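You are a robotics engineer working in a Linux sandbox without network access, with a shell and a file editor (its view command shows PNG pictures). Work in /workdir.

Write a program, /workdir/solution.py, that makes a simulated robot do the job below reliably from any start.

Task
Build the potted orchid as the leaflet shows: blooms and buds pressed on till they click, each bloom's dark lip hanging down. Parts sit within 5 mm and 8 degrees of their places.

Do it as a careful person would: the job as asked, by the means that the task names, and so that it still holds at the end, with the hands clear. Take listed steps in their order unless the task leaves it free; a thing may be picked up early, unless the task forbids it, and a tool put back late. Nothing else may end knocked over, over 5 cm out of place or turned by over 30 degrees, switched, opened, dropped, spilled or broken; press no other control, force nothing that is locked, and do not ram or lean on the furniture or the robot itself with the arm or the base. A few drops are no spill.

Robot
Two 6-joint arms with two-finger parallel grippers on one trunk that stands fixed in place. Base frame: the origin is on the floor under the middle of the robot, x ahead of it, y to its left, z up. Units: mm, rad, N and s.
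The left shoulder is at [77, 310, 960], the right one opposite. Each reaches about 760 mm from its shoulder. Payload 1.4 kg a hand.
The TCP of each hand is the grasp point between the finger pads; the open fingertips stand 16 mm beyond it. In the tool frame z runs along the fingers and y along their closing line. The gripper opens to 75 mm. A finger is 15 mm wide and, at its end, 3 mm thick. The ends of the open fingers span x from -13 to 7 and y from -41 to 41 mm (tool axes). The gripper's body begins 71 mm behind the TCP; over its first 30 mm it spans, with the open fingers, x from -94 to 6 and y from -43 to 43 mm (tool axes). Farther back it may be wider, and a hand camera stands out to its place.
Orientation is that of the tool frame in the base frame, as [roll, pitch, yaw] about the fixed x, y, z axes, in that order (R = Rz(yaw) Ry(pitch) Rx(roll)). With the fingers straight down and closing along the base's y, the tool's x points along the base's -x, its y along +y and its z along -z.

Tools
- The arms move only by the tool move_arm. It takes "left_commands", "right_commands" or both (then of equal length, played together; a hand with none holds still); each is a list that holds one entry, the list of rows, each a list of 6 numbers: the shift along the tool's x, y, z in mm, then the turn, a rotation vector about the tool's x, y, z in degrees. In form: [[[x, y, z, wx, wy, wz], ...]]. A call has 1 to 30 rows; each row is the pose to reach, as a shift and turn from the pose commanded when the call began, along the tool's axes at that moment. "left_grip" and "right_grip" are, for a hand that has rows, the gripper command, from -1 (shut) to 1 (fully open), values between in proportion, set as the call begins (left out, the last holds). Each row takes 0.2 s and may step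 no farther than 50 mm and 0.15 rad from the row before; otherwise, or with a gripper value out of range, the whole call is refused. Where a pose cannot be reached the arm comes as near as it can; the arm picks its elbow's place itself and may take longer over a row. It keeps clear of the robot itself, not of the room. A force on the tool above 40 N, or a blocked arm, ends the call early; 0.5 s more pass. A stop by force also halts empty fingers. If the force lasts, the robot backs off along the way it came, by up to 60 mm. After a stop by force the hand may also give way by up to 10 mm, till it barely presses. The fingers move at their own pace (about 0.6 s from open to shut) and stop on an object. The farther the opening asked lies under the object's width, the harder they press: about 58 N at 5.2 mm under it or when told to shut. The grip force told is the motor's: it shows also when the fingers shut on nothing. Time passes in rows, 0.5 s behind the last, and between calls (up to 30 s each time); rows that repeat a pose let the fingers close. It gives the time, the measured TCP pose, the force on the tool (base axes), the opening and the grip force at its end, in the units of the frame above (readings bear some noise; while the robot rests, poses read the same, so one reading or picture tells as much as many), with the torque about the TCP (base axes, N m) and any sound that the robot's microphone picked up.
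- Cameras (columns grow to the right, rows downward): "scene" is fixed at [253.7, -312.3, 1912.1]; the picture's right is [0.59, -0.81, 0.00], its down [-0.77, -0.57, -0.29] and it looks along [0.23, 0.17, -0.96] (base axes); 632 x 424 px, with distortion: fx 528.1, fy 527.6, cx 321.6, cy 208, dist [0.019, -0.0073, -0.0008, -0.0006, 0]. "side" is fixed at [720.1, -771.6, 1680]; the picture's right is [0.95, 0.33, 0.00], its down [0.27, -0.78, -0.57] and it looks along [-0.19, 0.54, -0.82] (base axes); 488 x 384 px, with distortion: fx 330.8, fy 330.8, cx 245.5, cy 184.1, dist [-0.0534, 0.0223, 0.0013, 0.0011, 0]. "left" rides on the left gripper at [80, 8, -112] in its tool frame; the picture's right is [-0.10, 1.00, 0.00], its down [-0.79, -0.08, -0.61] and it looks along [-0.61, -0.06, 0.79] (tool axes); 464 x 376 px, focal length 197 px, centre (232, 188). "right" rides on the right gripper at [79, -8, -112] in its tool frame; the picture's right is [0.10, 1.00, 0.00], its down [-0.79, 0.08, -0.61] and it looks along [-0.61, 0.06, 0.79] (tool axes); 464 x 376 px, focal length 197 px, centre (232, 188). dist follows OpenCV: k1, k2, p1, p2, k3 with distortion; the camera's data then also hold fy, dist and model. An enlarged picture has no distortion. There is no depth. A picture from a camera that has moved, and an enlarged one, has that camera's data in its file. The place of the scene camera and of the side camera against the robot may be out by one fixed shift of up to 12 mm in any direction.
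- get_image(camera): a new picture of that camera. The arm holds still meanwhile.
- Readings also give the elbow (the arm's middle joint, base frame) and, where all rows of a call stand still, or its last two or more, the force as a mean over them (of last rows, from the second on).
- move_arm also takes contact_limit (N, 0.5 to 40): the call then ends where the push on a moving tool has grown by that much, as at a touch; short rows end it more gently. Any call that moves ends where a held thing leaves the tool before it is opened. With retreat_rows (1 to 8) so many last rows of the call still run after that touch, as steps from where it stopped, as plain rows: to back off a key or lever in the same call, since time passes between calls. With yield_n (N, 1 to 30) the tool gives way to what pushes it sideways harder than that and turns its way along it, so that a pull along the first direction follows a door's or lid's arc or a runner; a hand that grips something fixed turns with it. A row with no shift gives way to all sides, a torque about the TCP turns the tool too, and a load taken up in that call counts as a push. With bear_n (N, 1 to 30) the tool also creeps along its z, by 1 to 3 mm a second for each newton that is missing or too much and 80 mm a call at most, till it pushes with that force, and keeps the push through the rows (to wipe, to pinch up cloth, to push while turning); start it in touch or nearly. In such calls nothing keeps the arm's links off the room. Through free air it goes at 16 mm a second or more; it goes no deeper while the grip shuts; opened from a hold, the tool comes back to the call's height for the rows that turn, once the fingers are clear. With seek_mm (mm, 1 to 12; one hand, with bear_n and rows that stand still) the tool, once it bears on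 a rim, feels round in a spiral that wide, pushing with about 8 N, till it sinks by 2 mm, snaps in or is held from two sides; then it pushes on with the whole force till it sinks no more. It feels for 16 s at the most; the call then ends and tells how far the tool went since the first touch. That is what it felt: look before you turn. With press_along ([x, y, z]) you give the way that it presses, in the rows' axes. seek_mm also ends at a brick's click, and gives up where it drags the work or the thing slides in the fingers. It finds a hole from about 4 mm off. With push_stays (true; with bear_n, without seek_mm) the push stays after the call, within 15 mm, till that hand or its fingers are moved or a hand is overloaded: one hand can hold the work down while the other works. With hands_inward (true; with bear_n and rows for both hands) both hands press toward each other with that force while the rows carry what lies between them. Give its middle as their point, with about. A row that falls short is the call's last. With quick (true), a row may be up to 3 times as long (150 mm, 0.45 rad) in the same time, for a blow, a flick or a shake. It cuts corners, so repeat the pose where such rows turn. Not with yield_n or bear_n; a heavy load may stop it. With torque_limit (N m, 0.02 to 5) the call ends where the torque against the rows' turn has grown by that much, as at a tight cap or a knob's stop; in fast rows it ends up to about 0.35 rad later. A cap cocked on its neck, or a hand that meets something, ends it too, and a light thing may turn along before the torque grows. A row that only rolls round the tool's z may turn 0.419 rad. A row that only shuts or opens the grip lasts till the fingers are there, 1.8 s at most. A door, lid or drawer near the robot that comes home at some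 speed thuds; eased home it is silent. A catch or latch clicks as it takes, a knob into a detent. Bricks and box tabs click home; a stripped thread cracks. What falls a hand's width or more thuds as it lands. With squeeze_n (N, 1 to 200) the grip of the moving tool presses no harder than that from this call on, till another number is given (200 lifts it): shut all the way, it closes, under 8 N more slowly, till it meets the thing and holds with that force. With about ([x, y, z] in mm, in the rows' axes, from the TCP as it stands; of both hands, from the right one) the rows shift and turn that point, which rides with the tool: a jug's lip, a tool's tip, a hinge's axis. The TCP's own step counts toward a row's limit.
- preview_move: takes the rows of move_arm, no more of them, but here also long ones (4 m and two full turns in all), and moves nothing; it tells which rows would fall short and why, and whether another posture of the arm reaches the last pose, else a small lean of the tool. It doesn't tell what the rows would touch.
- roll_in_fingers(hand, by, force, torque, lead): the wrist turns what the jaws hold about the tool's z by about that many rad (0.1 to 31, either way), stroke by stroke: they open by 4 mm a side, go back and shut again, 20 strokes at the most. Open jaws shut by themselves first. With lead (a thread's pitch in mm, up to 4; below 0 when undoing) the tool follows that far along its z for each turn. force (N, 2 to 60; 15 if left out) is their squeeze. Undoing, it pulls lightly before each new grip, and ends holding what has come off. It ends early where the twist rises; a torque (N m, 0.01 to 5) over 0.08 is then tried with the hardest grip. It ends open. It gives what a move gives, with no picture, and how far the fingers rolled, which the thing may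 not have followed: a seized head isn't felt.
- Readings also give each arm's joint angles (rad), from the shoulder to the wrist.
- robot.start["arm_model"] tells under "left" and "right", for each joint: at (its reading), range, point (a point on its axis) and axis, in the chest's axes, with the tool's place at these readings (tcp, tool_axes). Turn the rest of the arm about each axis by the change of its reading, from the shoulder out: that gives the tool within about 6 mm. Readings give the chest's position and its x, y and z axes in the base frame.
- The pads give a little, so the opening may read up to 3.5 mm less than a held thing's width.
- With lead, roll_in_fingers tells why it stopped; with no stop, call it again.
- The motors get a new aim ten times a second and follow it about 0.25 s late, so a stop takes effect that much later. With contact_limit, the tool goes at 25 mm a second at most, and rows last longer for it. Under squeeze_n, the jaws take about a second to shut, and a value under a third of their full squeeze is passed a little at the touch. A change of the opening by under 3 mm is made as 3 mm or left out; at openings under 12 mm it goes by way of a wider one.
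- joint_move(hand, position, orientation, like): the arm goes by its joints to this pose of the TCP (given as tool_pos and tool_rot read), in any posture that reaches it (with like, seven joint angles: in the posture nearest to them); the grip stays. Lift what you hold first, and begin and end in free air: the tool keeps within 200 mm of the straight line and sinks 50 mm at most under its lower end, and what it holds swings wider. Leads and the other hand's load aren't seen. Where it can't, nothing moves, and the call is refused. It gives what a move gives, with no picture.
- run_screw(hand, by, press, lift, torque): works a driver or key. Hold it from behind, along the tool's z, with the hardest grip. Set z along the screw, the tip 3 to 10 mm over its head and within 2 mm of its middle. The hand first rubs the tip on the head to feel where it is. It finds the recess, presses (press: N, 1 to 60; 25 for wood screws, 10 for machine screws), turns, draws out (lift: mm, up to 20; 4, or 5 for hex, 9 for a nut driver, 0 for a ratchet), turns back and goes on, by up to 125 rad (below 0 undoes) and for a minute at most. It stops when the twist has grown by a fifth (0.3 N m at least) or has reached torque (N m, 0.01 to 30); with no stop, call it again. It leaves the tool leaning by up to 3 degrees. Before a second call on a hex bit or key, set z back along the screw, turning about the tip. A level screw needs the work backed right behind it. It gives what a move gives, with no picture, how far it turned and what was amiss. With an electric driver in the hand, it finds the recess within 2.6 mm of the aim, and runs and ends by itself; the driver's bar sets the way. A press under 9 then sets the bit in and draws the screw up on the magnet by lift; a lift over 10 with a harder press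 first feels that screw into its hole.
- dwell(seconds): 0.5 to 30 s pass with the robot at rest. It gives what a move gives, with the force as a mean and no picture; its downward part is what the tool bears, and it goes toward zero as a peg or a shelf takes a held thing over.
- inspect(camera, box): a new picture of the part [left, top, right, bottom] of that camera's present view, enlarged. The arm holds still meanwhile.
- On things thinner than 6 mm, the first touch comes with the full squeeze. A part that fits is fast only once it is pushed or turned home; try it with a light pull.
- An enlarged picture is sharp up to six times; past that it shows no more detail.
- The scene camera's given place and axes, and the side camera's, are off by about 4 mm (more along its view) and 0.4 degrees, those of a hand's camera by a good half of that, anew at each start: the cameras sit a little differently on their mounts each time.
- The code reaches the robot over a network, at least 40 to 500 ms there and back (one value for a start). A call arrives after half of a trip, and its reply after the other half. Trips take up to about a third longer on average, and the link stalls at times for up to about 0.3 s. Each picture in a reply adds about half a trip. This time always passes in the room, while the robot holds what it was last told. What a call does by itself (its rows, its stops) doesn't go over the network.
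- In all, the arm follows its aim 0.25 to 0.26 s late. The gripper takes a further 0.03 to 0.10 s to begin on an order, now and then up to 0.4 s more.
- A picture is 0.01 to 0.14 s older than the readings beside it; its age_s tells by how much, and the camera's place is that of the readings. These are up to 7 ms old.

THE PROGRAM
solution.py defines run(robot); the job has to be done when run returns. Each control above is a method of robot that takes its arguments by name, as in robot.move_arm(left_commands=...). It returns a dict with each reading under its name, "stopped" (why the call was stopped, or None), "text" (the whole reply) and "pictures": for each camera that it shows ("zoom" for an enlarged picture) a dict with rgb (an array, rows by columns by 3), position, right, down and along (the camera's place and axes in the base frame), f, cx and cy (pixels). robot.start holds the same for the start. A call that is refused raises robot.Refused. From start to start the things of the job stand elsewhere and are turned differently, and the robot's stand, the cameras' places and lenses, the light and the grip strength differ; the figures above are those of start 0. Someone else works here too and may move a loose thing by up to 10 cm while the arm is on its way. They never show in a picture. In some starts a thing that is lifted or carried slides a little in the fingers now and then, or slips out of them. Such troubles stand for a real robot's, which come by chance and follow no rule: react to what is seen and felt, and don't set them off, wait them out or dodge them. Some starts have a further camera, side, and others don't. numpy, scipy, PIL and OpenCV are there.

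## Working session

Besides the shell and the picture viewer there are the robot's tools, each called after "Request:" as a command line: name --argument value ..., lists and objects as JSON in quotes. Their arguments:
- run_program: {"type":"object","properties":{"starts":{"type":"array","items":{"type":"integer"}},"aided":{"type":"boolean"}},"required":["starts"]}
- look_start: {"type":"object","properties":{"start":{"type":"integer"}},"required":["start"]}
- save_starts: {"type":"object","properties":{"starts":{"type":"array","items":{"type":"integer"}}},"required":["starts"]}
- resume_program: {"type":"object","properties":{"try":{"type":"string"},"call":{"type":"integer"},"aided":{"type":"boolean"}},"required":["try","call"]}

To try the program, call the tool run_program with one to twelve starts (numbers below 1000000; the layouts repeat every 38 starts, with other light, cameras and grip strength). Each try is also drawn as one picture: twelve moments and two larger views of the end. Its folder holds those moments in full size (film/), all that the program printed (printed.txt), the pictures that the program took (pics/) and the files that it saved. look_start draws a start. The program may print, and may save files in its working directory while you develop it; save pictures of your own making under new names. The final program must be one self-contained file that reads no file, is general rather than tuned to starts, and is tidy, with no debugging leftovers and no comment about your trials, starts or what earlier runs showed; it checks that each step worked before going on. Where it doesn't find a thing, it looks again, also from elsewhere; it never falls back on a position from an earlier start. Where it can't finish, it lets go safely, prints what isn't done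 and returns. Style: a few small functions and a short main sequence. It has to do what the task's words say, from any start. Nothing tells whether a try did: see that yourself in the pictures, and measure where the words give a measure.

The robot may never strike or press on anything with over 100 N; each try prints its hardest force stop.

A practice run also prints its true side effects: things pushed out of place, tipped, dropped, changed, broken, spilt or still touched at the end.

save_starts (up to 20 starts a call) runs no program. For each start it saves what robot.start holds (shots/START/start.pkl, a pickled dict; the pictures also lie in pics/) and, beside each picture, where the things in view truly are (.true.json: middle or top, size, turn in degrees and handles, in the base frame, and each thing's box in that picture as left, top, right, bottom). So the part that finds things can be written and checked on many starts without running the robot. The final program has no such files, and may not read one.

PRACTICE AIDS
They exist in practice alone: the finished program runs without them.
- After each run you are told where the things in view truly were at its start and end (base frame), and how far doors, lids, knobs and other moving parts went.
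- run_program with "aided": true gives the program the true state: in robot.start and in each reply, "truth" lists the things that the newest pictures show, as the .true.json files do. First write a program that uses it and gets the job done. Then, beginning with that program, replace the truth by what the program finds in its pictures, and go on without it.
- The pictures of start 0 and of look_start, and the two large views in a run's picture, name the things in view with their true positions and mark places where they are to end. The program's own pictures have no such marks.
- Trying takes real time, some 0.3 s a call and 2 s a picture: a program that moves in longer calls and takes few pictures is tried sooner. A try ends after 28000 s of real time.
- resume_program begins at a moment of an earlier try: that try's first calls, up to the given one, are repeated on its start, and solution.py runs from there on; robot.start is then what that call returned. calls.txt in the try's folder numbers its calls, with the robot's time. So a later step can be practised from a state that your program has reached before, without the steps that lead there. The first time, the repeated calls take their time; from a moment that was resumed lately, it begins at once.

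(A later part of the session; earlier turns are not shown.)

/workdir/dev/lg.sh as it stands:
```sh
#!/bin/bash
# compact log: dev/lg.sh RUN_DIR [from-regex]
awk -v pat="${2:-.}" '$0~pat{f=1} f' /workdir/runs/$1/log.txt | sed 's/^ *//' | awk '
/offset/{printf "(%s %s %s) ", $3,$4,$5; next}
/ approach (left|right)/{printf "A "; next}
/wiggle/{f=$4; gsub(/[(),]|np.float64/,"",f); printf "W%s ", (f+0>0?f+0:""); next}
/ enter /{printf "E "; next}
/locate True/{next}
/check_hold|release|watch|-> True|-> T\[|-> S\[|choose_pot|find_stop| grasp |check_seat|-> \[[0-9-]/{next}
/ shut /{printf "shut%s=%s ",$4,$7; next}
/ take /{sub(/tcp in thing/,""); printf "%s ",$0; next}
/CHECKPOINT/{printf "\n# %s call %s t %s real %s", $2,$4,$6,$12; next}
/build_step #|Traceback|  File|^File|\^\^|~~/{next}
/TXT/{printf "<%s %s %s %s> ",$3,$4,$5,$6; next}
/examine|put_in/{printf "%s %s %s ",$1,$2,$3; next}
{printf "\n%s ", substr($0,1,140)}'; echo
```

```bash
cd /workdir && F='free_hands\|search\|comes_along\|-> False\|^build_step\|^place_pot\|^clear_away'; dev/lg.sh 051_start42 | cut -c1-1500 | grep -v "$F" | awk '/c_build_step11 /{f=1} /c_build_step12 /{f=0} f'; sed -n 945,960p runs/051_start42/log.txt | cut -c1-150; echo; dev/lg.sh 051_start106 | cut -c1-420 | grep -v "$F" | awk '/rake/{f=1} /c_build_step00 /{f=0} /c_build_step04 /{f=1} /no hand gets hold/{f=0} f' | head -40
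```

```text
# c_build_step11 call 692 t 1510 real 2020[692|1509] examine left A E shut25=14.4 [702|1538] take left bud  [ 8.2  2.1 18.3] z [-0.95  0.   -0.31] y [ 0.  1. -0.] tilt 9 
[702|1538] lift left [705|1546] put_in left (1.8 26.7 0.6deg) A (1.0 11.9 1.6deg) W (7.2 10.8 28.5deg) A (9.4 31.9 31.0deg) A (0.6 28.0 0.8deg) A (1.3 10.8 0.4deg) W (2.7 8.3 2.6deg) W (3.0 8.4 1.0deg) W (3.1 8.4 1.8deg) (2.4 8.4 0.3deg) (6.5 7.1 5.0deg) (10.9 20.1 5.7deg) A (1.1 9.8 0.2deg) A (1.0 10.0 0.1deg) W (1.0 4.5 1.5deg) W (6.4 2.0 18.0deg) (0.8 14.9 10.8deg) A (3.3 28.1 0.8deg) A (0.6 11.4 0.3deg) W (1.5 8.6 1.2deg) W (1.3 8.9 2.2deg) W (6.9 0.5 7.0deg) (6.9 1.1 6.4deg) (10.4 -3.3 9.3deg) (14.5 19.2 9.5deg) A (2.7 10.9 0.2deg) A (1.8 11.2 1.1deg) W (4.4 8.5 2.9deg) W (4.8 8.4 1.1deg) (5.8 -0.3 5.1deg) (13.7 -11.4 6.1deg) (18.1 21.1 5.2deg) A (1.0 10.9 0.7deg) W (6.5 2.0 19.9deg) (1.3 16.3 2.0deg) A (2.9 11.5 0.2deg) W (3.4 8.5 2.5deg) 
[841|1737] TROUBLE the bud doesn't go in 
[843|1743] find_spare_place left 
[843|1743] lay_down left T[424. 378. 753.] E 
[880|1805] lift left [883|1814] put_in left (2.4 33.0 0.4deg) A (0.5 12.3 1.2deg) W (0.5 2.6 1.5deg) 
[892|1829] pinch #11 bud bud@[514 112 985] 0 (0.5 2.6 1.5deg) A E <heard: snap  > shut34=32.9 
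[902|1853] -> [right] cpu 1.5 (0.2 -0.7 0.3deg) 
   [1179|2490] -> [right] cpu 1.7
  [1179|2490] release left short spike@[ 471 -174  885]
 [1182|2495] check_seat [left] #16 bloom
  [1183|2495] locate True short spike 0.92 [ 1.   1.5  0.3  0.1 -0.5  0.3] bloom 0.93 [-0.3  1.6  2.5 -0.6 -1.   1.1]
  [1183|2495]    offset 0.4 1.1 1.2deg [-0.4 -0.2  1.1 -0.8 -0.5  0.8]
  [1183|2495] -> [1.1,1.2] cpu 0.1
CHECKPOINT c_build_step17 call 1183 t 2495 pics 435 cpu 371 real 3438
[1183|2495] build_step #17 bloom
 [1183|2495] find_stopover bloom@[ 461 -169  758] S[ 463. -217.  949.]
  [1183|2495] -> [inf] cpu 5.7
 [1183|2495] move_aside bloom@[ 461 -169  758]
  [1183|2495] examine right bloom@[ 461 -169  758]
   [1189|2533] locate True bloom 0.95 [ 2.3 -5.2  1.  -0.9 -0.4  0.6]
 [1189|2533] TROUBLE no hand gets hold of a bloom
build_step: no hand gets hold of a bloom
[1189|2533] free_hands

[157|431] rake tall spike@[751 349 767] [157|431] examine right A E shut35=13.3 [168|459] take right long leaf  [-10.8  -0.4  35.1] z [ 0.98 -0.   -0.21] y [ 0.    1.   -0.01] tilt 75 
[168|459] lift right 
[171|462] hand_over right S[793. 232. 750.] 
[171|462] find_meeting right S[793. 232. 750.] 
[171|462] -> [T[556.  43. 841.],2518] cpu 0.2 A E shut35=38.8 [182|484] take left long leaf  [78.3  0.7 56.6] z [-0.87 -0.   -0.5 ] y [ 0.01 -1.   -0.  ] tilt 71 
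[191|508] find_spare_place left 
[191|508] lay_down left T[ 579. -145.  740.] 
[194|529] locate False long leaf 0.40 [-0. -0.  0. -0.  0.  0.] 
[194|529] locate False long leaf 0.03 [-0. -0.  0. -0. -0.  0.] 
[194|529] locate False long leaf 0.02 [ 0.  0. -0. -0.  0. -0.] 
[194|529] locate False long leaf 0.10 [-0. -0.  0. -0.  0. -0.] 
[194|529] locate False long leaf 0.12 [-0.  0.  0. -0. -0. -0.] E 
[209|545] move_aside long leaf@[ 515 -128  758] S[ 661. -399.  740.] [209|545] examine right A E shut35=13.0 [219|576] take right long leaf  [-6.2 -1.4 40.9] z [-0.41 -0.01 -0.91] y [ 0.01 -1.    0.01] tilt 42 
[219|576] lift right 
[221|579] lay_down right T[ 661. -399.  740.] E 
[229|593] drag_pot A A E shut40=62.0 
[250|642] drag_pot A A E shut40=62.0 
[271|683] drag_pot A A E shut40=62.0 
[291|717] drag_pot A A E shut40=62.0 
# c_clear_away call 325 t 756 real 1100
[325|756] clear_away 
# c_build_step04 call 515 t 1105 real 1511
[515|1104] -> [inf] cpu 1.5 [515|1104] examine left A E 
[526|1127] TROUBLE the fingers missed a tall spike 
[539|1142] -> [inf] cpu 1.4 
[539|1142] move_aside tall spike@[737 365 759] [539|1142] examine left 
```

View /workdir/runs/051_start42/film.png

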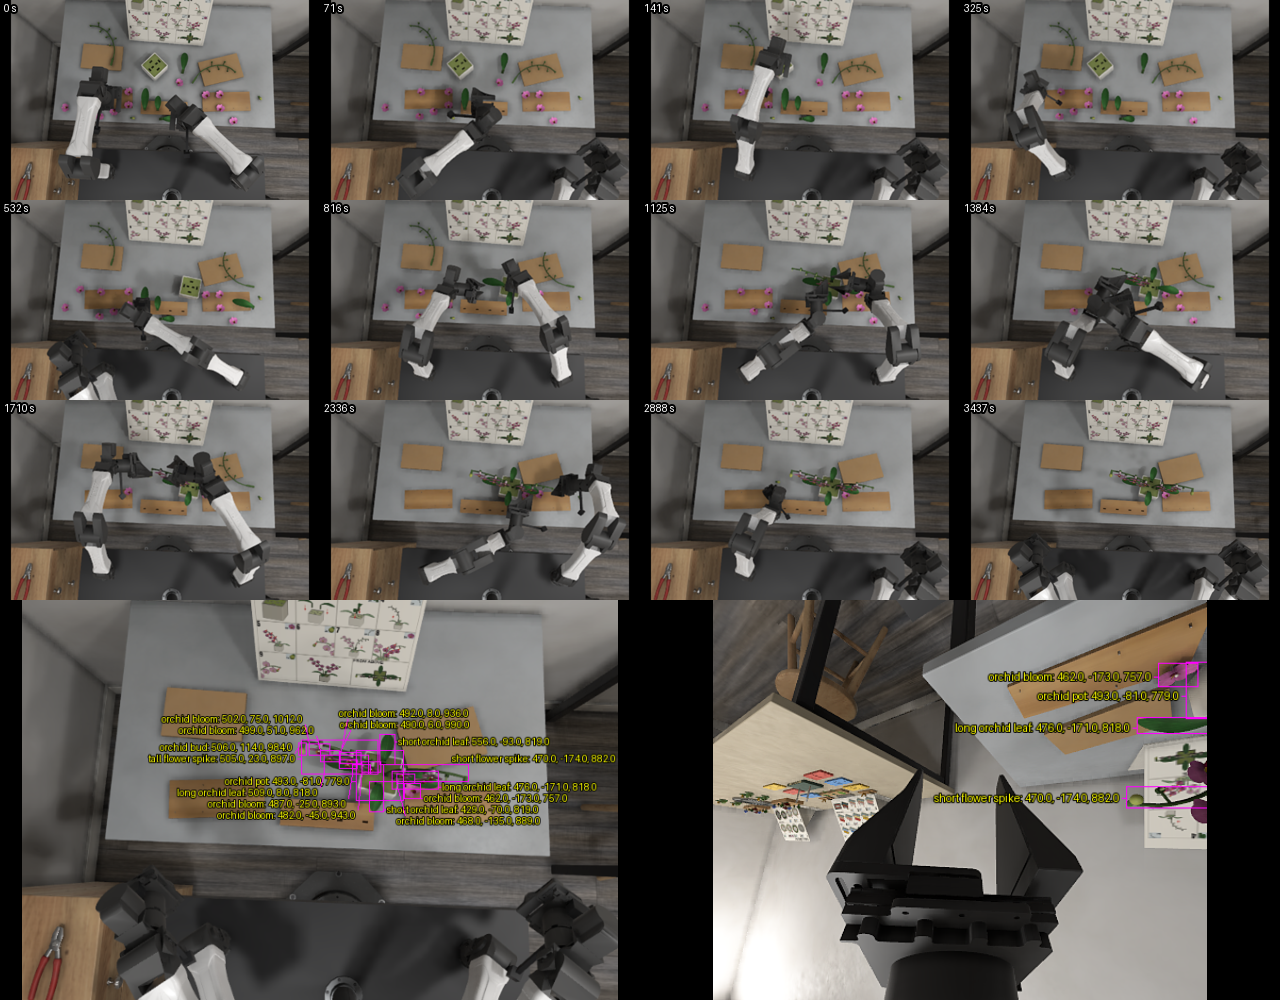

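```bash
cd /workdir; ls runs | tail -12; grep -n "TROUBLE\|TXT" runs/051_start47/log.txt | grep -v snap | tail -20; wc -l dev/src/*
```

```text
050_start37
050_start68
050_start73
050_start74
051_start106
051_start39
051_start42
051_start45
051_start47
051_start48
051_start53
051_start56
968:  [1166] TXT heard: pop
971:  [1169] TXT heard: thud
   149 dev/src/a_geom.py
   184 dev/src/b_models.py
   317 dev/src/c_vision.py
   233 dev/src/d_find.py
   244 dev/src/e_arm.py
   148 dev/src/f_space.py
   253 dev/src/g_cell.py
   502 dev/src/h_plan.py
   244 dev/src/i_look.py
   519 dev/src/j_hand.py
    90 dev/src/k_main.py
  2883 total
```

View /workdir/runs/051_start47/film.png

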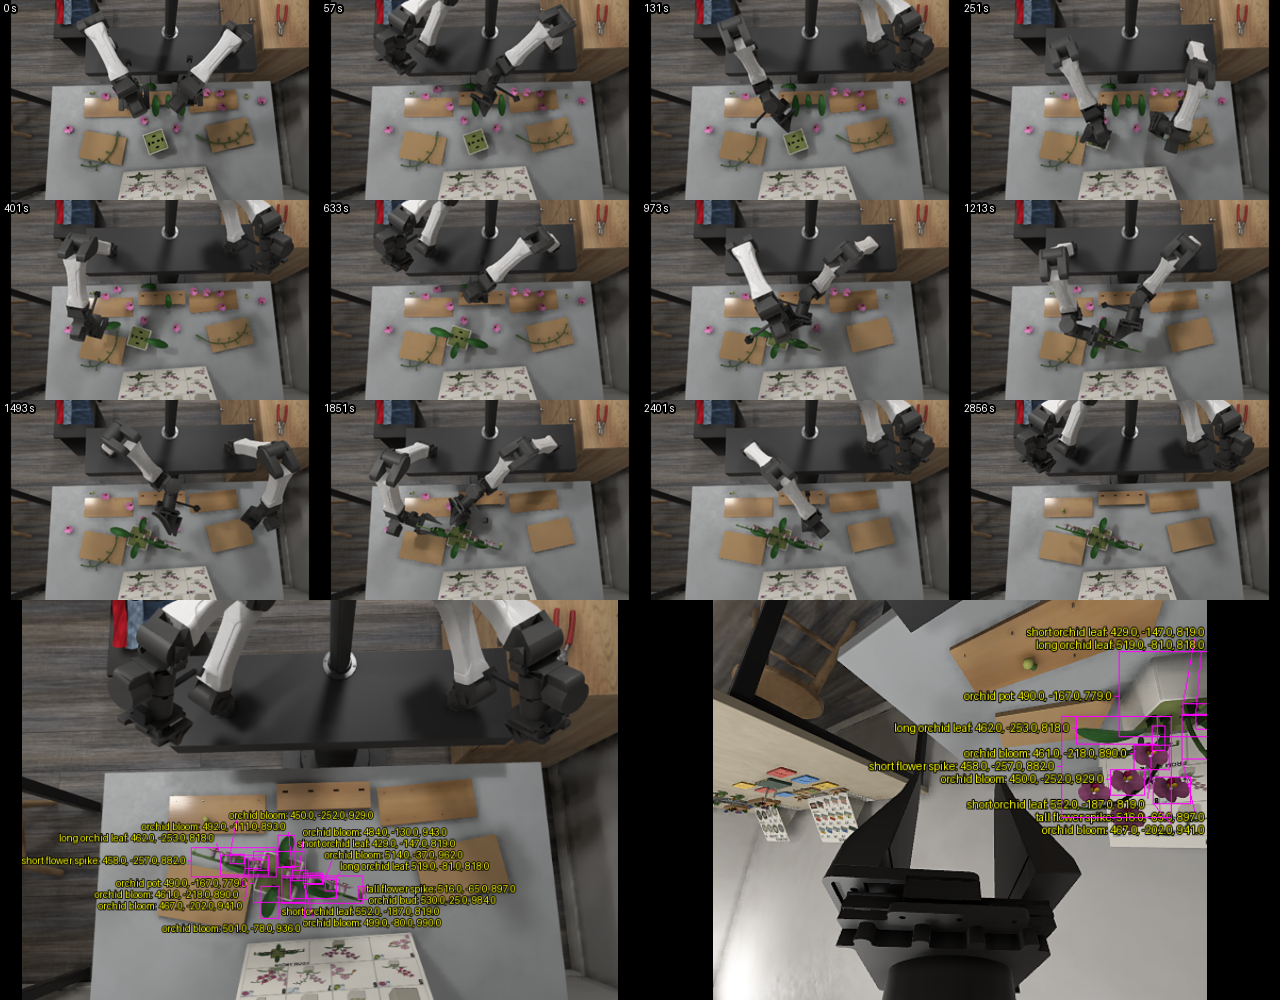

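```bash
cd /workdir; sed -n 935,1000p runs/051_start47/log.txt | cut -c1-220; cat runs/051_start47/printed.txt | tail -5
```

```text
   [1123|2582] release right
 [1126|2587] examine left bud@[403 174 752] T[402. 168. 763.]
  [1132|2608] locate True bud 0.90 [-1.7  2.9 -1.  -2.3  0.   1.5]
 [1132|2608] grasp left bud@[400 177 750] 544
  [1136|2616] approach left  miss [-0.2 -0.9 -0.5] 0.1deg F [-0.3, -1.2, 1.8]
  [1137|2618] enter left  miss [0.3 0.9 0.1] 0.1deg F [-1.7, -1.4, 3.4]
  [1139|2621] shut left 25 N width 14.4
  [1139|2621] take left bud tcp in thing [ 9.8 -1.7 19.5] z [-0.94  0.26 -0.21] y [-0.26 -0.97 -0.  ] tilt 14
 [1139|2621] lift left
 [1140|2623] check_hold left
  [1141|2623] locate True bud 0.91 [-0.7 -0.4 -0.7 -2.3 -1.6 -0.1]
 [1142|2632] put_in left #18 bud
  [1142|2632] watch right 0.1 False
   [1143|2636] -> True cpu 0.4
  [1145|2636] locate True short spike 0.85 [ 0.3 -0.1 -2.   0.3  0.7 -0.3] bud 0.79 [ 0.1  0.4 -0.   0.3  1.1 -0.1]
  [1145|2636]    offset 2.8 33.8 2.2deg [ -1.7  -2.3  33.8  -3.1   1.6 179.9]
  [1147|2641] approach left  miss [-0.9  0.2 -0.5] 0.1deg F [-8.0, 11.6, 0.3]
  [1149|2641] locate True short spike 0.88 [-0.9 -0.2 -1.7  0.4  0.1  0. ] bud 0.82 [-0.4 -0.8 -0.3 -0.9  0.1 -0.2]
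  [1149|2641]    offset 1.4 12.7 0.5deg [  1.4   0.4  12.7  -0.6  -0.5 179.7]
  [1150|2646] wiggle left (0,) miss [ 2.1 -0.4  1.4] 0.4deg F [-6.5, 8.2, 2.1]
  [1152|2646] locate True short spike 0.89 [-0.2 -0.1 -1.9  0.4  0.9  0.1] bud 0.80 [ 0.  -0.1  0.3 -1.2 -0.2 -0.3]
  [1152|2646]    offset 1.1 5.7 1.0deg [ -0.2   1.1   5.7  -0.6  -1.4 179.4]
  [1153|2652] wiggle left (0,) miss [ 0.8 -0.5  0.6] 0.3deg F [-7.4, 10.6, 0.8]
  [1155|2652] locate True short spike 0.89 [-0.1 -0.1 -0.1 -0.4  1.3  0. ] bud 0.71 [-0.2  0.5  0.   1.2  0.2  0.1]
  [1155|2652]    offset 0.4 4.0 1.6deg [  0.3   0.2   4.   -2.4   0.9 179.9]
  [1155|2652] pinch #18 bud bud@[ 416 -321  968] 0
   [1155|2652]    offset 0.4 4.0 1.6deg [  0.3   0.2   4.   -2.4   0.9 179.9]
   [1158|2657] locate True short spike 0.65 [-0.3 -0.2  0.  -0.1 -0.4  0.1] bud 0.46 [ 1.  -0.1  0.8  0.3  0.8  0.2]
   [1159|2660] approach right  miss [ 0.7 -1.   0. ] 0.3deg F [6.1, -6.2, 2.3]
   [1160|2662] enter right  miss [-0.6 -0.7  0.2] 0.1deg F [7.3, -5.5, 1.6]
   [1162|2669] shut right 34 N width 36.4
  [1164] TXT heard: snap
   [1165|2672] shut right 45 N width 33.1
  [1166] TXT heard: pop
   [1167|2675] -> [right] cpu 1.3
  [1167|2675] release left short spike@[ 455 -249  887]
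  [1169] TXT heard: thud
 [1170|2680] check_seat [left] #18 bud
  [1171|2680] locate False short spike 0.82 [-0.1  2.2 -1.3 -1.4 -1.8 -0.2] bud 0.00 [-0.3 -1.8 -0.8  1.4  1.8 -0.2]
  [1171|2680] watch left 0.1 False
   [1172|2686] -> True cpu 1.2
  [1173|2686] locate False short spike 0.93 [ 0.  -0.  -0.1  0.2  0.2  0.1] bud 0.02 [ 0.4 -0.3  0.1 -0.2 -0.2  0.1]
  [1173|2686] watch right 0.1 False
   [1174|2691] -> True cpu 0.3
  [1175|2691] locate False short spike 0.77 [-0.2 -3.9 -0.7  0.6  0.2 -0.2] bud 0.23 [-0.6  4.6  0.5 -0.6 -0.2 -0.2]
  [1175|2691] watch left 0.1 True
   [1176|2695] -> True cpu 1.0
  [1177|2695] locate True short spike 0.77 [ 0.6  2.4 -0.2  1.9  1.6  0.7] bud 0.50 [  9.7  -4.4 -13.6  -7.   -4.6   0.3]
  [1177|2695]    offset 7.7 -15.4 5.9deg [ -7.7  -0.3 -15.4   4.7  -8.  179.4]
  [1177|2695] ->  cpu 3.3
CHECKPOINT c_review call 1177 t 2696 pics 373 cpu 423 real 3675
[1177|2695] review
 [1177|2695] check_seat [] #0 long leaf
  [1177|2695] watch left 0.6 False
   [1178|2700] -> True cpu 1.8
  [1179|2700] locate True pot 0.80 [-3.1  2.1 -2.7  0.   0.   1.8] long leaf 0.81 [ 1.9  4.3 -3.6  1.4  1.7  2. ]
  [1179|2700]    offset 0.3 -0.9 2.2deg [-0.1  0.2 -0.9  1.4  1.6  0.2]
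  [1179|2700] -> [-0.9,2.2] cpu 1.9
 [1179|2700] check_seat [] #1 long leaf
  [1179|2700] watch left 0.6 False
   [1180|2706] -> True cpu 2.3
  [1181|2706] locate True pot 0.76 [-1.2 -1.7  0.3 -0.  -0.   1. ] long leaf 0.82 [ 1.9 -0.8 -0.2 -1.2  0.6  0.2]
  [1181|2706]    offset 0.3 -0.5 1.5deg [ 0.3 -0.1 -0.5 -1.2  0.6 -0.8]
  [1181|2706] -> [-0.5,1.5] cpu 2.4
 [1181|2706] check_seat [] #2 short leaf
  [1181|2706] watch left 0.6 False
done 19 troubles 1 calls 1233 t 2855.5 pics 399 cpu 461 real 3834
```

```bash
cd /workdir; cat dev/src/j_hand.py
```

```text
# ---------------------------------------------------------------- taking things and laying them down

EMPTY = 2.0  # mm of opening under which the fingers hold nothing
GRIP_FORCES = {"bloom": 20, "bud": 25, "long leaf": 35, "short leaf": 35, "tall spike": 45, "short spike": 45}


def come_in(arm, P):
    """Bring the fingers from their back-off to the tool pose P."""
    arm.approach(P @ shift(z=-20), -12 * P[:3, 2], 1.3, 10 * Z, 3)
    arm.enter(P, P[:3, 2])


def grasp(cell, arm, thing, k):
    """Shut the fingers on a thing with one of its grasps."""
    grasps = grasps_of(thing.kind)
    P = thing.T @ grasps.T[k]
    arm.grip(grasps.opening[k])
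    cell.go(arm, arm.joints(P @ shift(z=-BACK_OFF)))
    come_in(arm, P)
    arm.tried.append((thing.kind, k))
    if gap(arm.T, P)[0] < 6:
        arm.grip(0, GRIP_FORCES[thing.kind])
    if arm.width < EMPTY or not -7 < arm.width - grasps.width[k] < 5:
        arm.grip(grasps.opening[k])
        arm.back_off(BACK_OFF)
        raise Trouble(f"the fingers missed a {thing.kind}")
    arm.take(thing)
    thing.local = shift(y=-apply(thing.local, apply(grasps.T[k], 9 * Z))[1]) @ thing.local


def check_hold(cell, arm):
    """See how the thing lies in the hand, or that it is gone."""
    thing, local = arm.held, arm.held.local
    if arm.width < EMPTY:
        arm.let_go(20)
        cell.forget(thing)
        raise Trouble(f"a {thing.kind} isn't in the hand")
    views = close_views(cell, [arm], thing, apply(arm.T, 12 * Z), min(thing.model.radius + 18, 70))
    for pivot in 0, -70, 70, -140, 140:
        thing.local = pivoted(Y, pivot) @ local
        if locate(cell, [thing], views, 0.62 if pivot else SEEN):
            return
    thing.local = local


def comes_along(cell, arm, rack, foot):
    """Whether the rack has come up with a leaf that was lifted from a place in it."""
    views = [cell.photo(arm, foot, 110)]
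    found = max((refine(cell.estimates([rack], views, [T]))[0] for T in (rack.T, shift(*LIFT) @ rack.T)), key=lambda e: e.share)
    return found.share > GLIMPSED and apply(found.T @ inv(rack.T), foot)[2] > foot[2] + 12


def lift(cell, arm):
    """Lift what a hand has grasped. A leaf that is wedged in the rack is lowered again and rocked free."""
    start, foot, t = arm.aim, arm.held.T[:3, 3], np.linspace(0, 1, 60)
    racks = [rack for rack in cell.all("rack") if "leaf" in arm.held.kind and ground([rack], foot[None])[0] > foot[2] + 8]
    for degrees in 0, 3, 4.5, 6:
        if degrees:
            rocked = [shift(*foot + (12 + 16 * s) * Z) @ turn(X, degrees * np.sin(6 * np.pi * s)) @ turn(Y, degrees * np.sin(10 * np.pi * s)) for s in t]
            arm.follow(arm.joints(np.array(rocked) @ shift(*-foot - 12 * Z) @ start))
        arm.straight(shift(*LIFT) @ start, 5.0)
        if not any(comes_along(cell, arm, rack, foot) for rack in racks):
            return
        arm.straight(start)
    release(cell, arm)
    raise Trouble("a leaf is wedged in the rack")


def pick_up(cell, thing, goal, relayed=False):
    """Lift a thing with a grasp that suits a goal. Return the arm, or None if a close look shows that there is no such grasp."""
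    kind, (cost, arm, k) = thing.kind, best_grasp(cell, thing, goal, relayed=relayed)
    if cost < np.inf:
        thing = examine(cell, arm, thing, thing.T @ grasps_of(kind).T[k])
        if not thing:
            raise Trouble(f"a {kind} isn't where it was")
        cost, arm, k = best_grasp(cell, thing, goal, [arm], relayed)
    if cost == np.inf:
        return None
    grasp(cell, arm, thing, k)
    lift(cell, arm)
    check_hold(cell, arm)
    return arm


def hand_over(cell, giver, goal):
    """Pass the held thing to the other hand, which takes it so that it can go to a goal. Return that arm."""
    thing, taker, grasps = giver.held, cell.other(giver), grasps_of(giver.held.kind)
    T, k = find_meeting(cell, giver, goal)
    cell.go(giver, giver.joints(T))
    check_hold(cell, giver)
    cell.go(taker, taker.joints(thing.T @ grasps.T[k] @ shift(z=-BACK_OFF)))
    if not look(cell, [taker, giver], [thing], apply(thing.T @ grasps.T[k], 9 * Z), min(thing.model.radius + 18, 70)):
        raise Trouble(f"the {taker.side} camera doesn't see the {thing.kind} in the other hand")
    grasp(cell, taker, thing, k)
    giver.let_go(giver.width + 15, taker)
    giver.back_off(BACK_OFF)
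    check_hold(cell, taker)
    return taker


def release(cell, arm, base=None):
    """Stop pressing, open as far as there is room, and draw back."""
    arm.relax()
    openings = np.maximum(arm.width + np.array([20, 16, 11]), 14)
    room = cell.space().clearance(carry(np.tile(arm.T, (3, 1, 1)), hand_balls(openings)), 2, False)
    arm.let_go(openings[room.argmax()], base)
    arm.back_off(BACK_OFF)


def lay_down(cell, arm, T):
    """Lay the held thing down at a pose, or as near above it as the hand can go."""
    cell.go(arm, arm.joints(shift(*LIFT) @ T @ inv(arm.held.local)))
    check_hold(cell, arm)
    P = T @ inv(arm.held.local)
    balls = carry(P[None], hand_balls(arm.width + 12))[0]
    sunk = (ground(cell.things, balls[:, :3]) + balls[:, 3] - balls[:, 2]).max()
    arm.enter(shift(z=max(sunk, 0) + 2.5) @ P, -Z)
    release(cell, arm)


def rake(cell, thing):
    """Draw a thing that no hand reaches nearer with the tang of a long leaf, and see where it has got to."""
    hooks = hook_poses(cell, thing)
    arm = fetch(cell, "long leaf", Station(hooks, 50 * hooks[0, :3, 0], cell.space()))
    start, end = longest_stroke(cell, arm, hooks)
    cell.go(arm, arm.joints(shift(*LIFT) @ start @ inv(arm.held.local)))
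    check_hold(cell, arm)
    for T in shift(*LIFT) @ start, start, end, shift(*LIFT) @ end @ shift(-5):
        arm.straight(T @ inv(arm.held.local), 3.0)
    thing.T = end @ inv(start) @ thing.T
    lay_down(cell, arm, find_spare_place(cell, arm))
    search(cell)


def move_aside(cell, thing, stopover):
    """Lay a thing down at a stopover. If none was found, look closely, and rake in what can't be grasped. Tell whether to go on."""
    if stopover is None:
        planned = best_grasp(cell, thing, None)[0] < np.inf
        thing = examine(cell, cell.nearer(thing.middle), thing)
        if not thing or best_grasp(cell, thing, None)[0] < np.inf:
            return not (thing and planned)
        if thing.kind == "long leaf" or not cell.loose("long leaf"):
            return False
        rake(cell, thing)
    elif arm := pick_up(cell, thing, stopover):
        lay_down(cell, arm, stopover.poses[0])
    return True


def fetch(cell, kind, goal):
    """Take a loose thing of a kind so that it can go to a goal, and return the arm."""
    for detours in range(5):
        thing, way = choose_way(cell, cell.loose(kind) or sweep(cell, kind), goal, DETOUR * (1 + 2 * detours))
        if way not in (DIRECT, RELAYED):
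            if not move_aside(cell, thing, way):
                raise Trouble(f"no hand gets hold of a {kind}")
        elif arm := pick_up(cell, thing, goal, way is RELAYED):
            return hand_over(cell, arm, goal) if way is RELAYED else arm
    raise Trouble(f"no grasp takes a {kind} to its place")


# ---------------------------------------------------------------- moving the pot

FLAT = 40  # degrees of tilt from which a hand's camera is too low to see the soil between the fingers
POT_GRIPS = [(turn(Z, yaw) @ shift(max(tilt - 30, 0) / 5, 0, SOIL - np.interp(tilt, (35, 70), (5, 1))) @ turn(Y, 180 - tilt) @ shift(-1, 0, -15),
              53.5 if yaw % 180 else 65.5, tilt)  # fingertips in two opposite slots, their opening and their tilt
             for yaw in range(0, 360, 90) for tilt in (-5, 5, 15, 25, 35, 45, 52, 58, 64, 70)]


def clear_away(cell, track=np.zeros((0, 3))):
    """Move aside what lies in the pot's track, behind its place or out of reach beside it; without a track, beside the plant."""
    plant, last, stuck = finished_plant(cell.place if len(track) else cell.pot.T), {seat.kind: i for i, seat in enumerate(SEATS)}, []
    lee = apply(plant[0].T, box(range(60, 300, 15), range(-165, 170, 15), [0]))

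    def hinders(thing):
        if in_track(thing, track):
            return True
        space = cell.space(without=[thing, cell.pot], more=plant[:1 if len(track) else last[thing.kind] + 1])
        later = easiest(cell.arms, thing.kind, lying_station(cell, thing, space))
        return later == np.inf or thing.kind not in STEMS and in_track(thing, lee) and later > best_grasp(cell, thing, None)[0] - 0.3

    for _ in range(16):
        thing = next(filter(hinders, sorted((t for t in cell.things if t.loose and t not in stuck), key=lambda t: t.middle[0])), None)
        if thing is None:
            break
        future, shunned = plant[:last[thing.kind] + 1], track if thing.kind in STEMS else np.r_[track, lee]
        if not move_aside(cell, thing, find_stopover(cell, thing, seat_station(cell, SEATS[last[thing.kind]], future), shunned, future)[1]):
            stuck.append(thing)
    if any(t.loose and in_track(t, track) for t in cell.things):
        raise Trouble("something stays in the pot's way")


def choose_pot_grip(cell, path):
    """The arm, grip and opening that take the pot farthest along a path, and that part of the path. A flat hand takes it a short way only."""
    space, options = cell.space(without=[cell.pot]), []
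    for arm in cell.arms:
        for grip, opening, tilt in POT_GRIPS:
            poses = np.r_[[shift(z=30) @ cell.pot.T, cell.pot.T], path[:14] if tilt > FLAT else path] @ grip
            margin = np.where(space.room(arm, poses, opening) > 8, arm.kin.inverse(poses)[1], 0)
            n = np.r_[margin > 0.06, False].argmin()
            options.append((n + margin[:n].min(initial=1) - max(tilt - FLAT, 0) / 50, arm, grip, opening, path[:max(n - 2, 0)]))
    _, arm, grip, opening, stretch = max(options, key=lambda option: option[0])
    if not len(stretch):
        raise Trouble("no hand can move the pot")
    return arm, grip, opening, stretch


def sight_soil(cell, arm, anew=False):
    """Locate the pot, from where the camera is or from a place nearby that is above the soil."""
    soil = apply(cell.pot.T, SOIL * Z)
    if anew:
        qs, sights = cell.viewpoints(arm, soil, (15, 0, 120), cell.space())
        cell.go(arm, qs[(travel(qs, arm.q) + 3000 * np.maximum(sights[:, 2] + 0.6, 0)).argmin()])
    if not look(cell, [arm], [cell.pot], soil, 70):
        raise Trouble("the pot isn't where it was")


def drag_pot(cell, path):
    """Hook the fingertips into two slots, and slide the pot along a path as far as that grip allows."""
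    pot = cell.pot
    arm, grip, opening, path = choose_pot_grip(cell, path)
    flat = angle(grip[:3, 2], -Z) > FLAT
    cell.park(cell.other(arm))
    arm.grip(opening)
    cell.go(arm, arm.joints(shift(z=28) @ pot.T @ grip))
    if flat:
        sight_soil(cell, arm, True)
        cell.go(arm, arm.joints(shift(z=28) @ pot.T @ grip))
    for height in 14, 9:
        if not flat:
            sight_soil(cell, arm)
        arm.approach(shift(z=height) @ pot.T @ grip, 10 * Z, 0.8, 15 * Z, 3)
    try:
        arm.enter(shift(z=-4 * flat) @ pot.T @ grip, -Z)
        arm.grip(0, 40)
        if abs(arm.width - opening + 3.5) > 2.5:
            raise Trouble("the fingertips missed the pot's slots")
        held = inv(arm.T) @ pot.T
        arm.follow(arm.joints(shift(z=pot.T[2, 3] - TABLE + 2 - 6 * flat) @ path @ inv(held)))
        pot.T = upright(arm.T @ held, 7)
        for _ in range(0 if flat else 5):
            sight_soil(cell, arm)
            held, behind = inv(arm.T) @ pot.T, twist(inv(pot.T) @ path[-1]) * [1, 1, 0, 0, 0, 1]
            if np.hypot(*behind[:2]) < 3 and abs(behind[5]) < 0.025:
                break
            arm.straight(pot.T @ untwist(0.9 * behind) @ inv(pot.T) @ arm.aim, 3.0)
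            pot.T = upright(arm.T @ held, 7)
    finally:
        arm.straight(arm.T)
        arm.grip(opening)
        arm.straight(shift(z=35) @ arm.aim, 5.0)
    sight_soil(cell, arm, flat)


def place_pot(cell):
    """Bring the pot to where both hands can work on the whole plant."""
    if cell.place is None:
        cell.place = choose_pot_place(cell)
    track = pot_track(cell.pot.T, cell.place)
    shoved = [rack for rack in cell.all("rack") if (ground([rack], track) > TABLE).any()]
    ahead = [points[ground(shoved, points) == TABLE] for points in (rack.skin - SHOVE * X for rack in shoved)]
    clear_away(cell, np.concatenate([track, *ahead]))
    for _ in range(7):
        if np.less(gap(upright(cell.pot.T), cell.place), (7, 3)).all():
            break
        drag_pot(cell, pot_path(upright(cell.pot.T), cell.place))
    else:
        raise Trouble("the pot doesn't get to its place")
    if shoved:
        search(cell)


# ---------------------------------------------------------------- putting parts in

def mouth(seat, base):
    """The frame at which a part first meets its seat; z is the way out."""
    return base.T @ shift(*seat.T[:3, 3] + seat.depth * Z)


def watch_seat(cell, arm, seat, elsewhere=False):
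    M = mouth(seat, cell.one(seat.base))
    heights, slant = ([4, 22], 0.6) if seat.base == "pot" else ([-6, 7], 0.15)
    return watch(cell, arm, apply(M, box([-4, 4], [-4, 4], heights)), M[:3, 2], slant, elsewhere)


def bring_pot_along(pot, spike, before):
    """Put a change of a spike's pose in the pot down to the pot, as far as the play in its slot doesn't explain it."""
    T, root, yaw = spike.T, SPIKE_DEPTH * Y, np.degrees(np.arctan2(-spike.local[1, 2], -spike.local[0, 2]))
    turned = pot.T @ turn(Z, yaw - np.clip(yaw, -4.5, 4.5))
    pot.T = shift(*apply(T, root) - apply(turned @ before, root)) @ turned
    spike.T = T


def sight_seat(cell, arms, seat, thing):
    """Locate a part and what takes it; tell whether both are seen."""
    base = cell.one(seat.base)
    if base is cell.pot:
        return look(cell, arms, [base, thing], (mouth(seat, base)[:3, 3] + thing.T[:3, 3]) / 2 + 12 * Z, 75)
    before = base.local
    seen = look(cell, arms, [base, thing], (mouth(seat, base)[:3, 3] + thing.middle) / 2, 48)
    bring_pot_along(cell.pot, base, before)
    return seen


def sight_held(cell, arms, seat):
    """Locate the held part and what takes it; the other camera moves if it has to."""
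    for second_try in False, True:
        if (not second_try or watch_seat(cell, arms[-1], seat, True)) and sight_seat(cell, arms, seat, arms[0].held):
            return
    raise Trouble(f"the {seat.kind} isn't seen at its seat")


def choose_variant(cell, arm, seat, goal):
    """The way round in which the held part goes into its seat most easily, or None if it lies badly in the hand."""
    base, space, to_tool = cell.one(seat.base), cell.space(), inv(arm.held.local)
    poses = [base.T @ shift(z=height) @ seat.variants @ to_tool for height in (seat.slack, seat.depth + HOVER)]
    room = np.minimum(*[space.room(arm, T, arm.width + 11, enough=8) for T in poses])
    cost = np.minimum(strain(arm, poses[0]), 2) + np.minimum(goal.crowding(arm, goal.poses @ to_tool, np.full(len(room), arm.width + 10)), 4)
    merit = np.where(room > -3, room - 2 * cost - travel(arm.kin.inverse(poses[1])[0], arm.q) / 400, -np.inf)
    return seat.variants[merit.argmax()] if room.max() > -3 else None


def nearest_variant(seat, thing, base):
    return min(seat.variants, key=lambda variant: gap(base.T @ variant, thing.T)[1])


def trial_pose(base, variant, misses):
    """A part's seated pose; after misses, one that is a little aside, each time another way."""
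    return base.T @ shift(*turn(Z, 137 * misses)[:3, 0] * min(0.4 * misses, 1.6)) @ variant


def off_the_table(cell, arm, P, inside_by):
    """A tool pose, turned about the pads if the hand's camera would come down on the table: the deeper the held part is in, the farther."""
    poses = P @ np.array([pivoted(Y, degrees) for degrees in np.arange(0, 3 + 2.5 * max(inside_by, 0), 2)])
    room = Space(cell.table, [t for t in cell.things if t.kind in FIXTURES]).clearance(carry(poses, BODY_BALLS), 4)
    if room.max() < -3:
        raise Trouble(f"the {arm.held.kind} has turned too far in the hand")
    return poses[room.argmax()]


def work_in(cell, arms, seat, variant, tip_will_do=False):
    """Work the held part into its seat by short pushes, looking after each. Where it catches, aim off against its drift."""
    arm, thing, base, firm = arms[0], arms[0].held, cell.one(seat.base), seat.base == "pot"
    last, stuck, pushes, misses, hindered, hover, drift, drawn_from = np.inf, 0, 0, 0, 0, 5 if firm else 2, np.zeros(3), None
    for _ in range(36):
        across, along, degrees = seat.offset(thing, base)
        stuck, last, inside_by = stuck + 1 if along > last - 0.7 else 0, along, seat.depth - along
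        caught, true = across < 4 + firm + 3 * (inside_by > 14) and inside_by > 3.5 + 2 * firm, degrees < 4.5 + stuck
        if caught and (along < seat.slack and (true or seat.kind == "bud") or stuck > 2 and inside_by > 15 * firm):
            return
        if tip_will_do and pushes > 1 and across < 1 and inside_by > 1.6 and true:
            return
        way, goal, to_tool = base.T[:3, 2], trial_pose(base, variant, misses), inv(thing.local)
        aside = np.cross(way, np.cross(thing.T[:3, 3] - goal[:3, 3], way))
        astray, clung_at, drawn_from = np.linalg.norm(aside), drawn_from if inside_by > 2 else None, None
        if clung_at is not None:
            arm.straight(clung_at, 2.5)
            if across < 4.5 + firm or hindered > 1:
                return sight_held(cell, arms, seat)
            arm.straight(shift(*8 * aside / astray - 8 * hindered * arm.T[:3, 2]) @ arm.aim, 2.5)
            hindered += 1
        elif caught:
            goal, sunk = between(thing.T, goal, 5 / max(degrees, 5)), variant[2, :3] * inside_by / 2
            goal = shift(*apply(thing.T, sunk) - apply(goal, sunk) - way * min(along + 1 + 2 * firm, 14)) @ goal
            arm.wiggle(off_the_table(cell, arm, goal @ to_tool, inside_by), -way, 1.2, min(3.0 * stuck + 2, 12) * firm)
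        elif pushes < (5 if firm and inside_by > 1.5 else 3) and inside_by > -4 - hover and astray < (3 if pushes else 1.5 + 0.5 * firm) and degrees < 4 + pushes:
            step = 4.5 + (0 if firm else 1.5 * pushes) - min(inside_by, 0)
            force = min(4.0 * pushes, 12) if firm and inside_by > -0.7 else 0
            goal = shift(*way * max(along - step, -1 - 2 * stuck) - drift * (inside_by < 1.5)) @ goal
            arm.wiggle(off_the_table(cell, arm, goal @ to_tool, inside_by), -way, 1.2 + 0.3 * pushes, force)
            pushes += 1
        else:
            if pushes and inside_by < 1.5 and astray > 2:
                drift = drift + aside * (0.7 if seat.kind in STEMS else 0.25)
            misses, pushes, last = misses + (pushes > 0), 0, np.inf
            if inside_by > -1:
                arm.relax()
                drawn_from = arm.aim
                arm.straight(shift(*way * (inside_by + 12) + (0 if firm else aside / max(astray / 2, 1))) @ arm.aim, 2.5)
            else:
                goal = shift(*way * (seat.depth + (hover if degrees < 10 else HOVER))) @ trial_pose(base, variant, misses)
                hindered += arm.approach(goal @ to_tool, 10 * way, 0.7 + 0.6 * firm, thing.local[:3, 3], 3) > 3 + firm
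        if hindered > 3 or misses > 6:
            break
        sight_held(cell, arms, seat)
    raise Trouble(f"the {seat.kind} doesn't go in")


def ease_off(cell, arms, seat, rest):
    """Let a spike that was pushed back come forward to its rest pose, with the held part still deep on its peg."""
    arm, spike = arms[0], cell.one(seat.base)
    for _ in range(5):
        bent = (inv(spike.T @ seat.T) @ rest @ seat.T)[2, 3]
        if bent < 2 or seat.offset(arm.held, spike)[1] > 3.1:
            break
        arm.straight(shift(*spike.T[:3, 2] * np.clip(bent / 2, 1.5, 3)) @ arm.aim, 0.6)
        sight_held(cell, arms, seat)
    if (along := seat.offset(arm.held, spike)[1]) > 3.5:
        arm.straight(shift(*spike.T[:3, 2] * (2.5 - along)) @ arm.aim, 0.6)


def press_home(cell, arms, seat, variant):
    """Set the held part on its peg and pinch it on with the other hand. Failing that, leave it so that the spike doesn't fling it off."""
    thing, rest = arms[0].held, cell.one(seat.base).T
    work_in(cell, arms, seat, variant, True)
    for effort in range(4):
        with contextlib.suppress(Trouble):
            pinch(cell, seat, thing, effort)
        if thing.clicked:
            return
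        sight_held(cell, arms, seat)
        work_in(cell, arms, seat, variant)
        ease_off(cell, arms, seat, rest)
    arms[0].slacken()


def bring(cell, seat):
    """Fetch a part and hold it before its seat. Return the arm."""
    goal = seat_station(cell, seat, cell.plant)
    arm = fetch(cell, seat.kind, goal)
    if choose_variant(cell, arm, seat, goal) is None:
        arm = hand_over(cell, arm, goal)
    variant = choose_variant(cell, arm, seat, goal)
    if variant is None:
        raise Trouble(f"the {seat.kind} lies badly in the hand")
    cell.go(arm, arm.joints(cell.one(seat.base).T @ shift(z=seat.depth + HOVER) @ variant @ inv(arm.held.local)))
    return arm


def put_in(cell, arm, seat):
    """Work the part that a hand holds at its seat in while the other camera watches, press it home and let go. Return the arms that see it."""
    thing, base, helper = arm.held, cell.one(seat.base), cell.other(arm)
    arms, variant = [arm, helper], nearest_variant(seat, thing, base)
    try:
        if not watch_seat(cell, helper, seat):
            raise Trouble(f"the {helper.side} camera can't watch the {seat.kind} go in")
        sight_held(cell, arms, seat)
        (work_in if base is cell.pot else press_home)(cell, arms, seat, variant)
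    except Trouble:
        arm.straight(shift(*base.T[:3, 2] * max(seat.depth + HOVER - seat.offset(thing, base)[1], 0)) @ arm.aim)
        raise
    release(cell, arm, base)
    thing.local[:2, 3] = seat.T[:2, 3]
    if thing.clicked:
        thing.local = variant.copy()
    cell.seated[seat] = thing
    return arms if base is cell.pot else [arm]


def askew(seat, along, degrees):
    return degrees > 7.5 or along > 3.5 and seat.base == "pot"


def check_seat(cell, arms, seat):
    """How far a part is out of its seat (along, degrees), seen from where some cameras are or else from elsewhere; None if it isn't there.

    One that has clicked but looks askew is looked at from a second place.
    """
    thing, doubted = cell.seated[seat], False
    nearest = min(cell.arms, key=lambda arm: np.linalg.norm(arm.eye[:3, 3] - thing.middle))
    for arm, elsewhere in (None, False), (nearest, False), (cell.other(nearest), False), (nearest, True):
        if (watch_seat(cell, arm, seat, elsewhere or doubted) if arm else arms) and sight_seat(cell, [arm] if arm else arms, seat, thing):
            across, along, degrees = seat.offset(thing, thing.parent)
            if across < 5 and along < seat.depth:
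                if doubted or not (thing.clicked and askew(seat, along, degrees)):
                    return along, degrees
                doubted = True
        thing.local = nearest_variant(seat, thing, thing.parent)
    return None


def regrip(cell, seat):
    """Take hold of a part that sits askew or short, and work it in again."""
    thing = cell.seated[seat]
    cost, arm, k = best_grasp(cell, thing, None)
    if cost == np.inf:
        raise Trouble(f"no hand gets at the {seat.kind} in its seat")
    grasp(cell, arm, thing, k)
    del cell.seated[seat]
    return put_in(cell, arm, seat)


def aim_pinch(cell, arm, seat, thing, P):
    """A tool pose at a peg, set right by a look. While the other hand holds the part, its own view of things is kept."""
    spike, holder, known = cell.one(seat.base), thing.parent, [(part, part.local) for part in cell.things]
    on_spike = inv(spike.T) @ P
    thing.attach(spike)
    sight_seat(cell, [arm], seat, thing)
    P, thing.parent = spike.T @ on_spike, holder
    for part, local in known if holder is not spike else ():
        part.local = local
    return P


def pinch(cell, seat, thing, effort=0):
    """Squeeze a bloom or bud onto its peg, harder and harder till it clicks; the other hand may still hold it. Return the arm."""
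    spike, opening, free = cell.one(seat.base), pinch_opening(seat.kind), [arm for arm in cell.arms if not arm.held]
    space = cell.space() if thing.parent is spike else cell.space(balls=thing.parent.balls(thing.parent.q)[0], berth=0)
    halfway = spike.T @ seat.T @ shift(z=np.clip(seat.offset(thing, spike)[1] / 2 - 2, 0, 2))
    poses, cost = clear_pinches(cell.table, seat.kind, halfway, [t for t in cell.plant if t is not thing], np.inf)
    cost, arm, k = cheapest(free, lambda arm: rank_pinches(arm, seat.kind, poses, cost + effort * cell.rng.random(len(cost)), space))
    if cost == np.inf:
        raise Trouble(f"no hand gets to pinch the {seat.kind}")
    arm.setbacks.append(arm.joints(poses[k]))
    arm.grip(opening)
    cell.go(arm, arm.joints(poses[k] @ shift(z=-BACK_OFF)))
    start, arm.heard = arm.aim, ""
    try:
        come_in(arm, aim_pinch(cell, arm, seat, thing, poses[k]))
        for force in 34, 45, 58:
            if not thing.clicked:
                arm.grip(0, force)
                thing.clicked = "snap" in arm.heard
    finally:
        arm.grip(opening)
        arm.straight(start, 7.0)
    return [arm]
```

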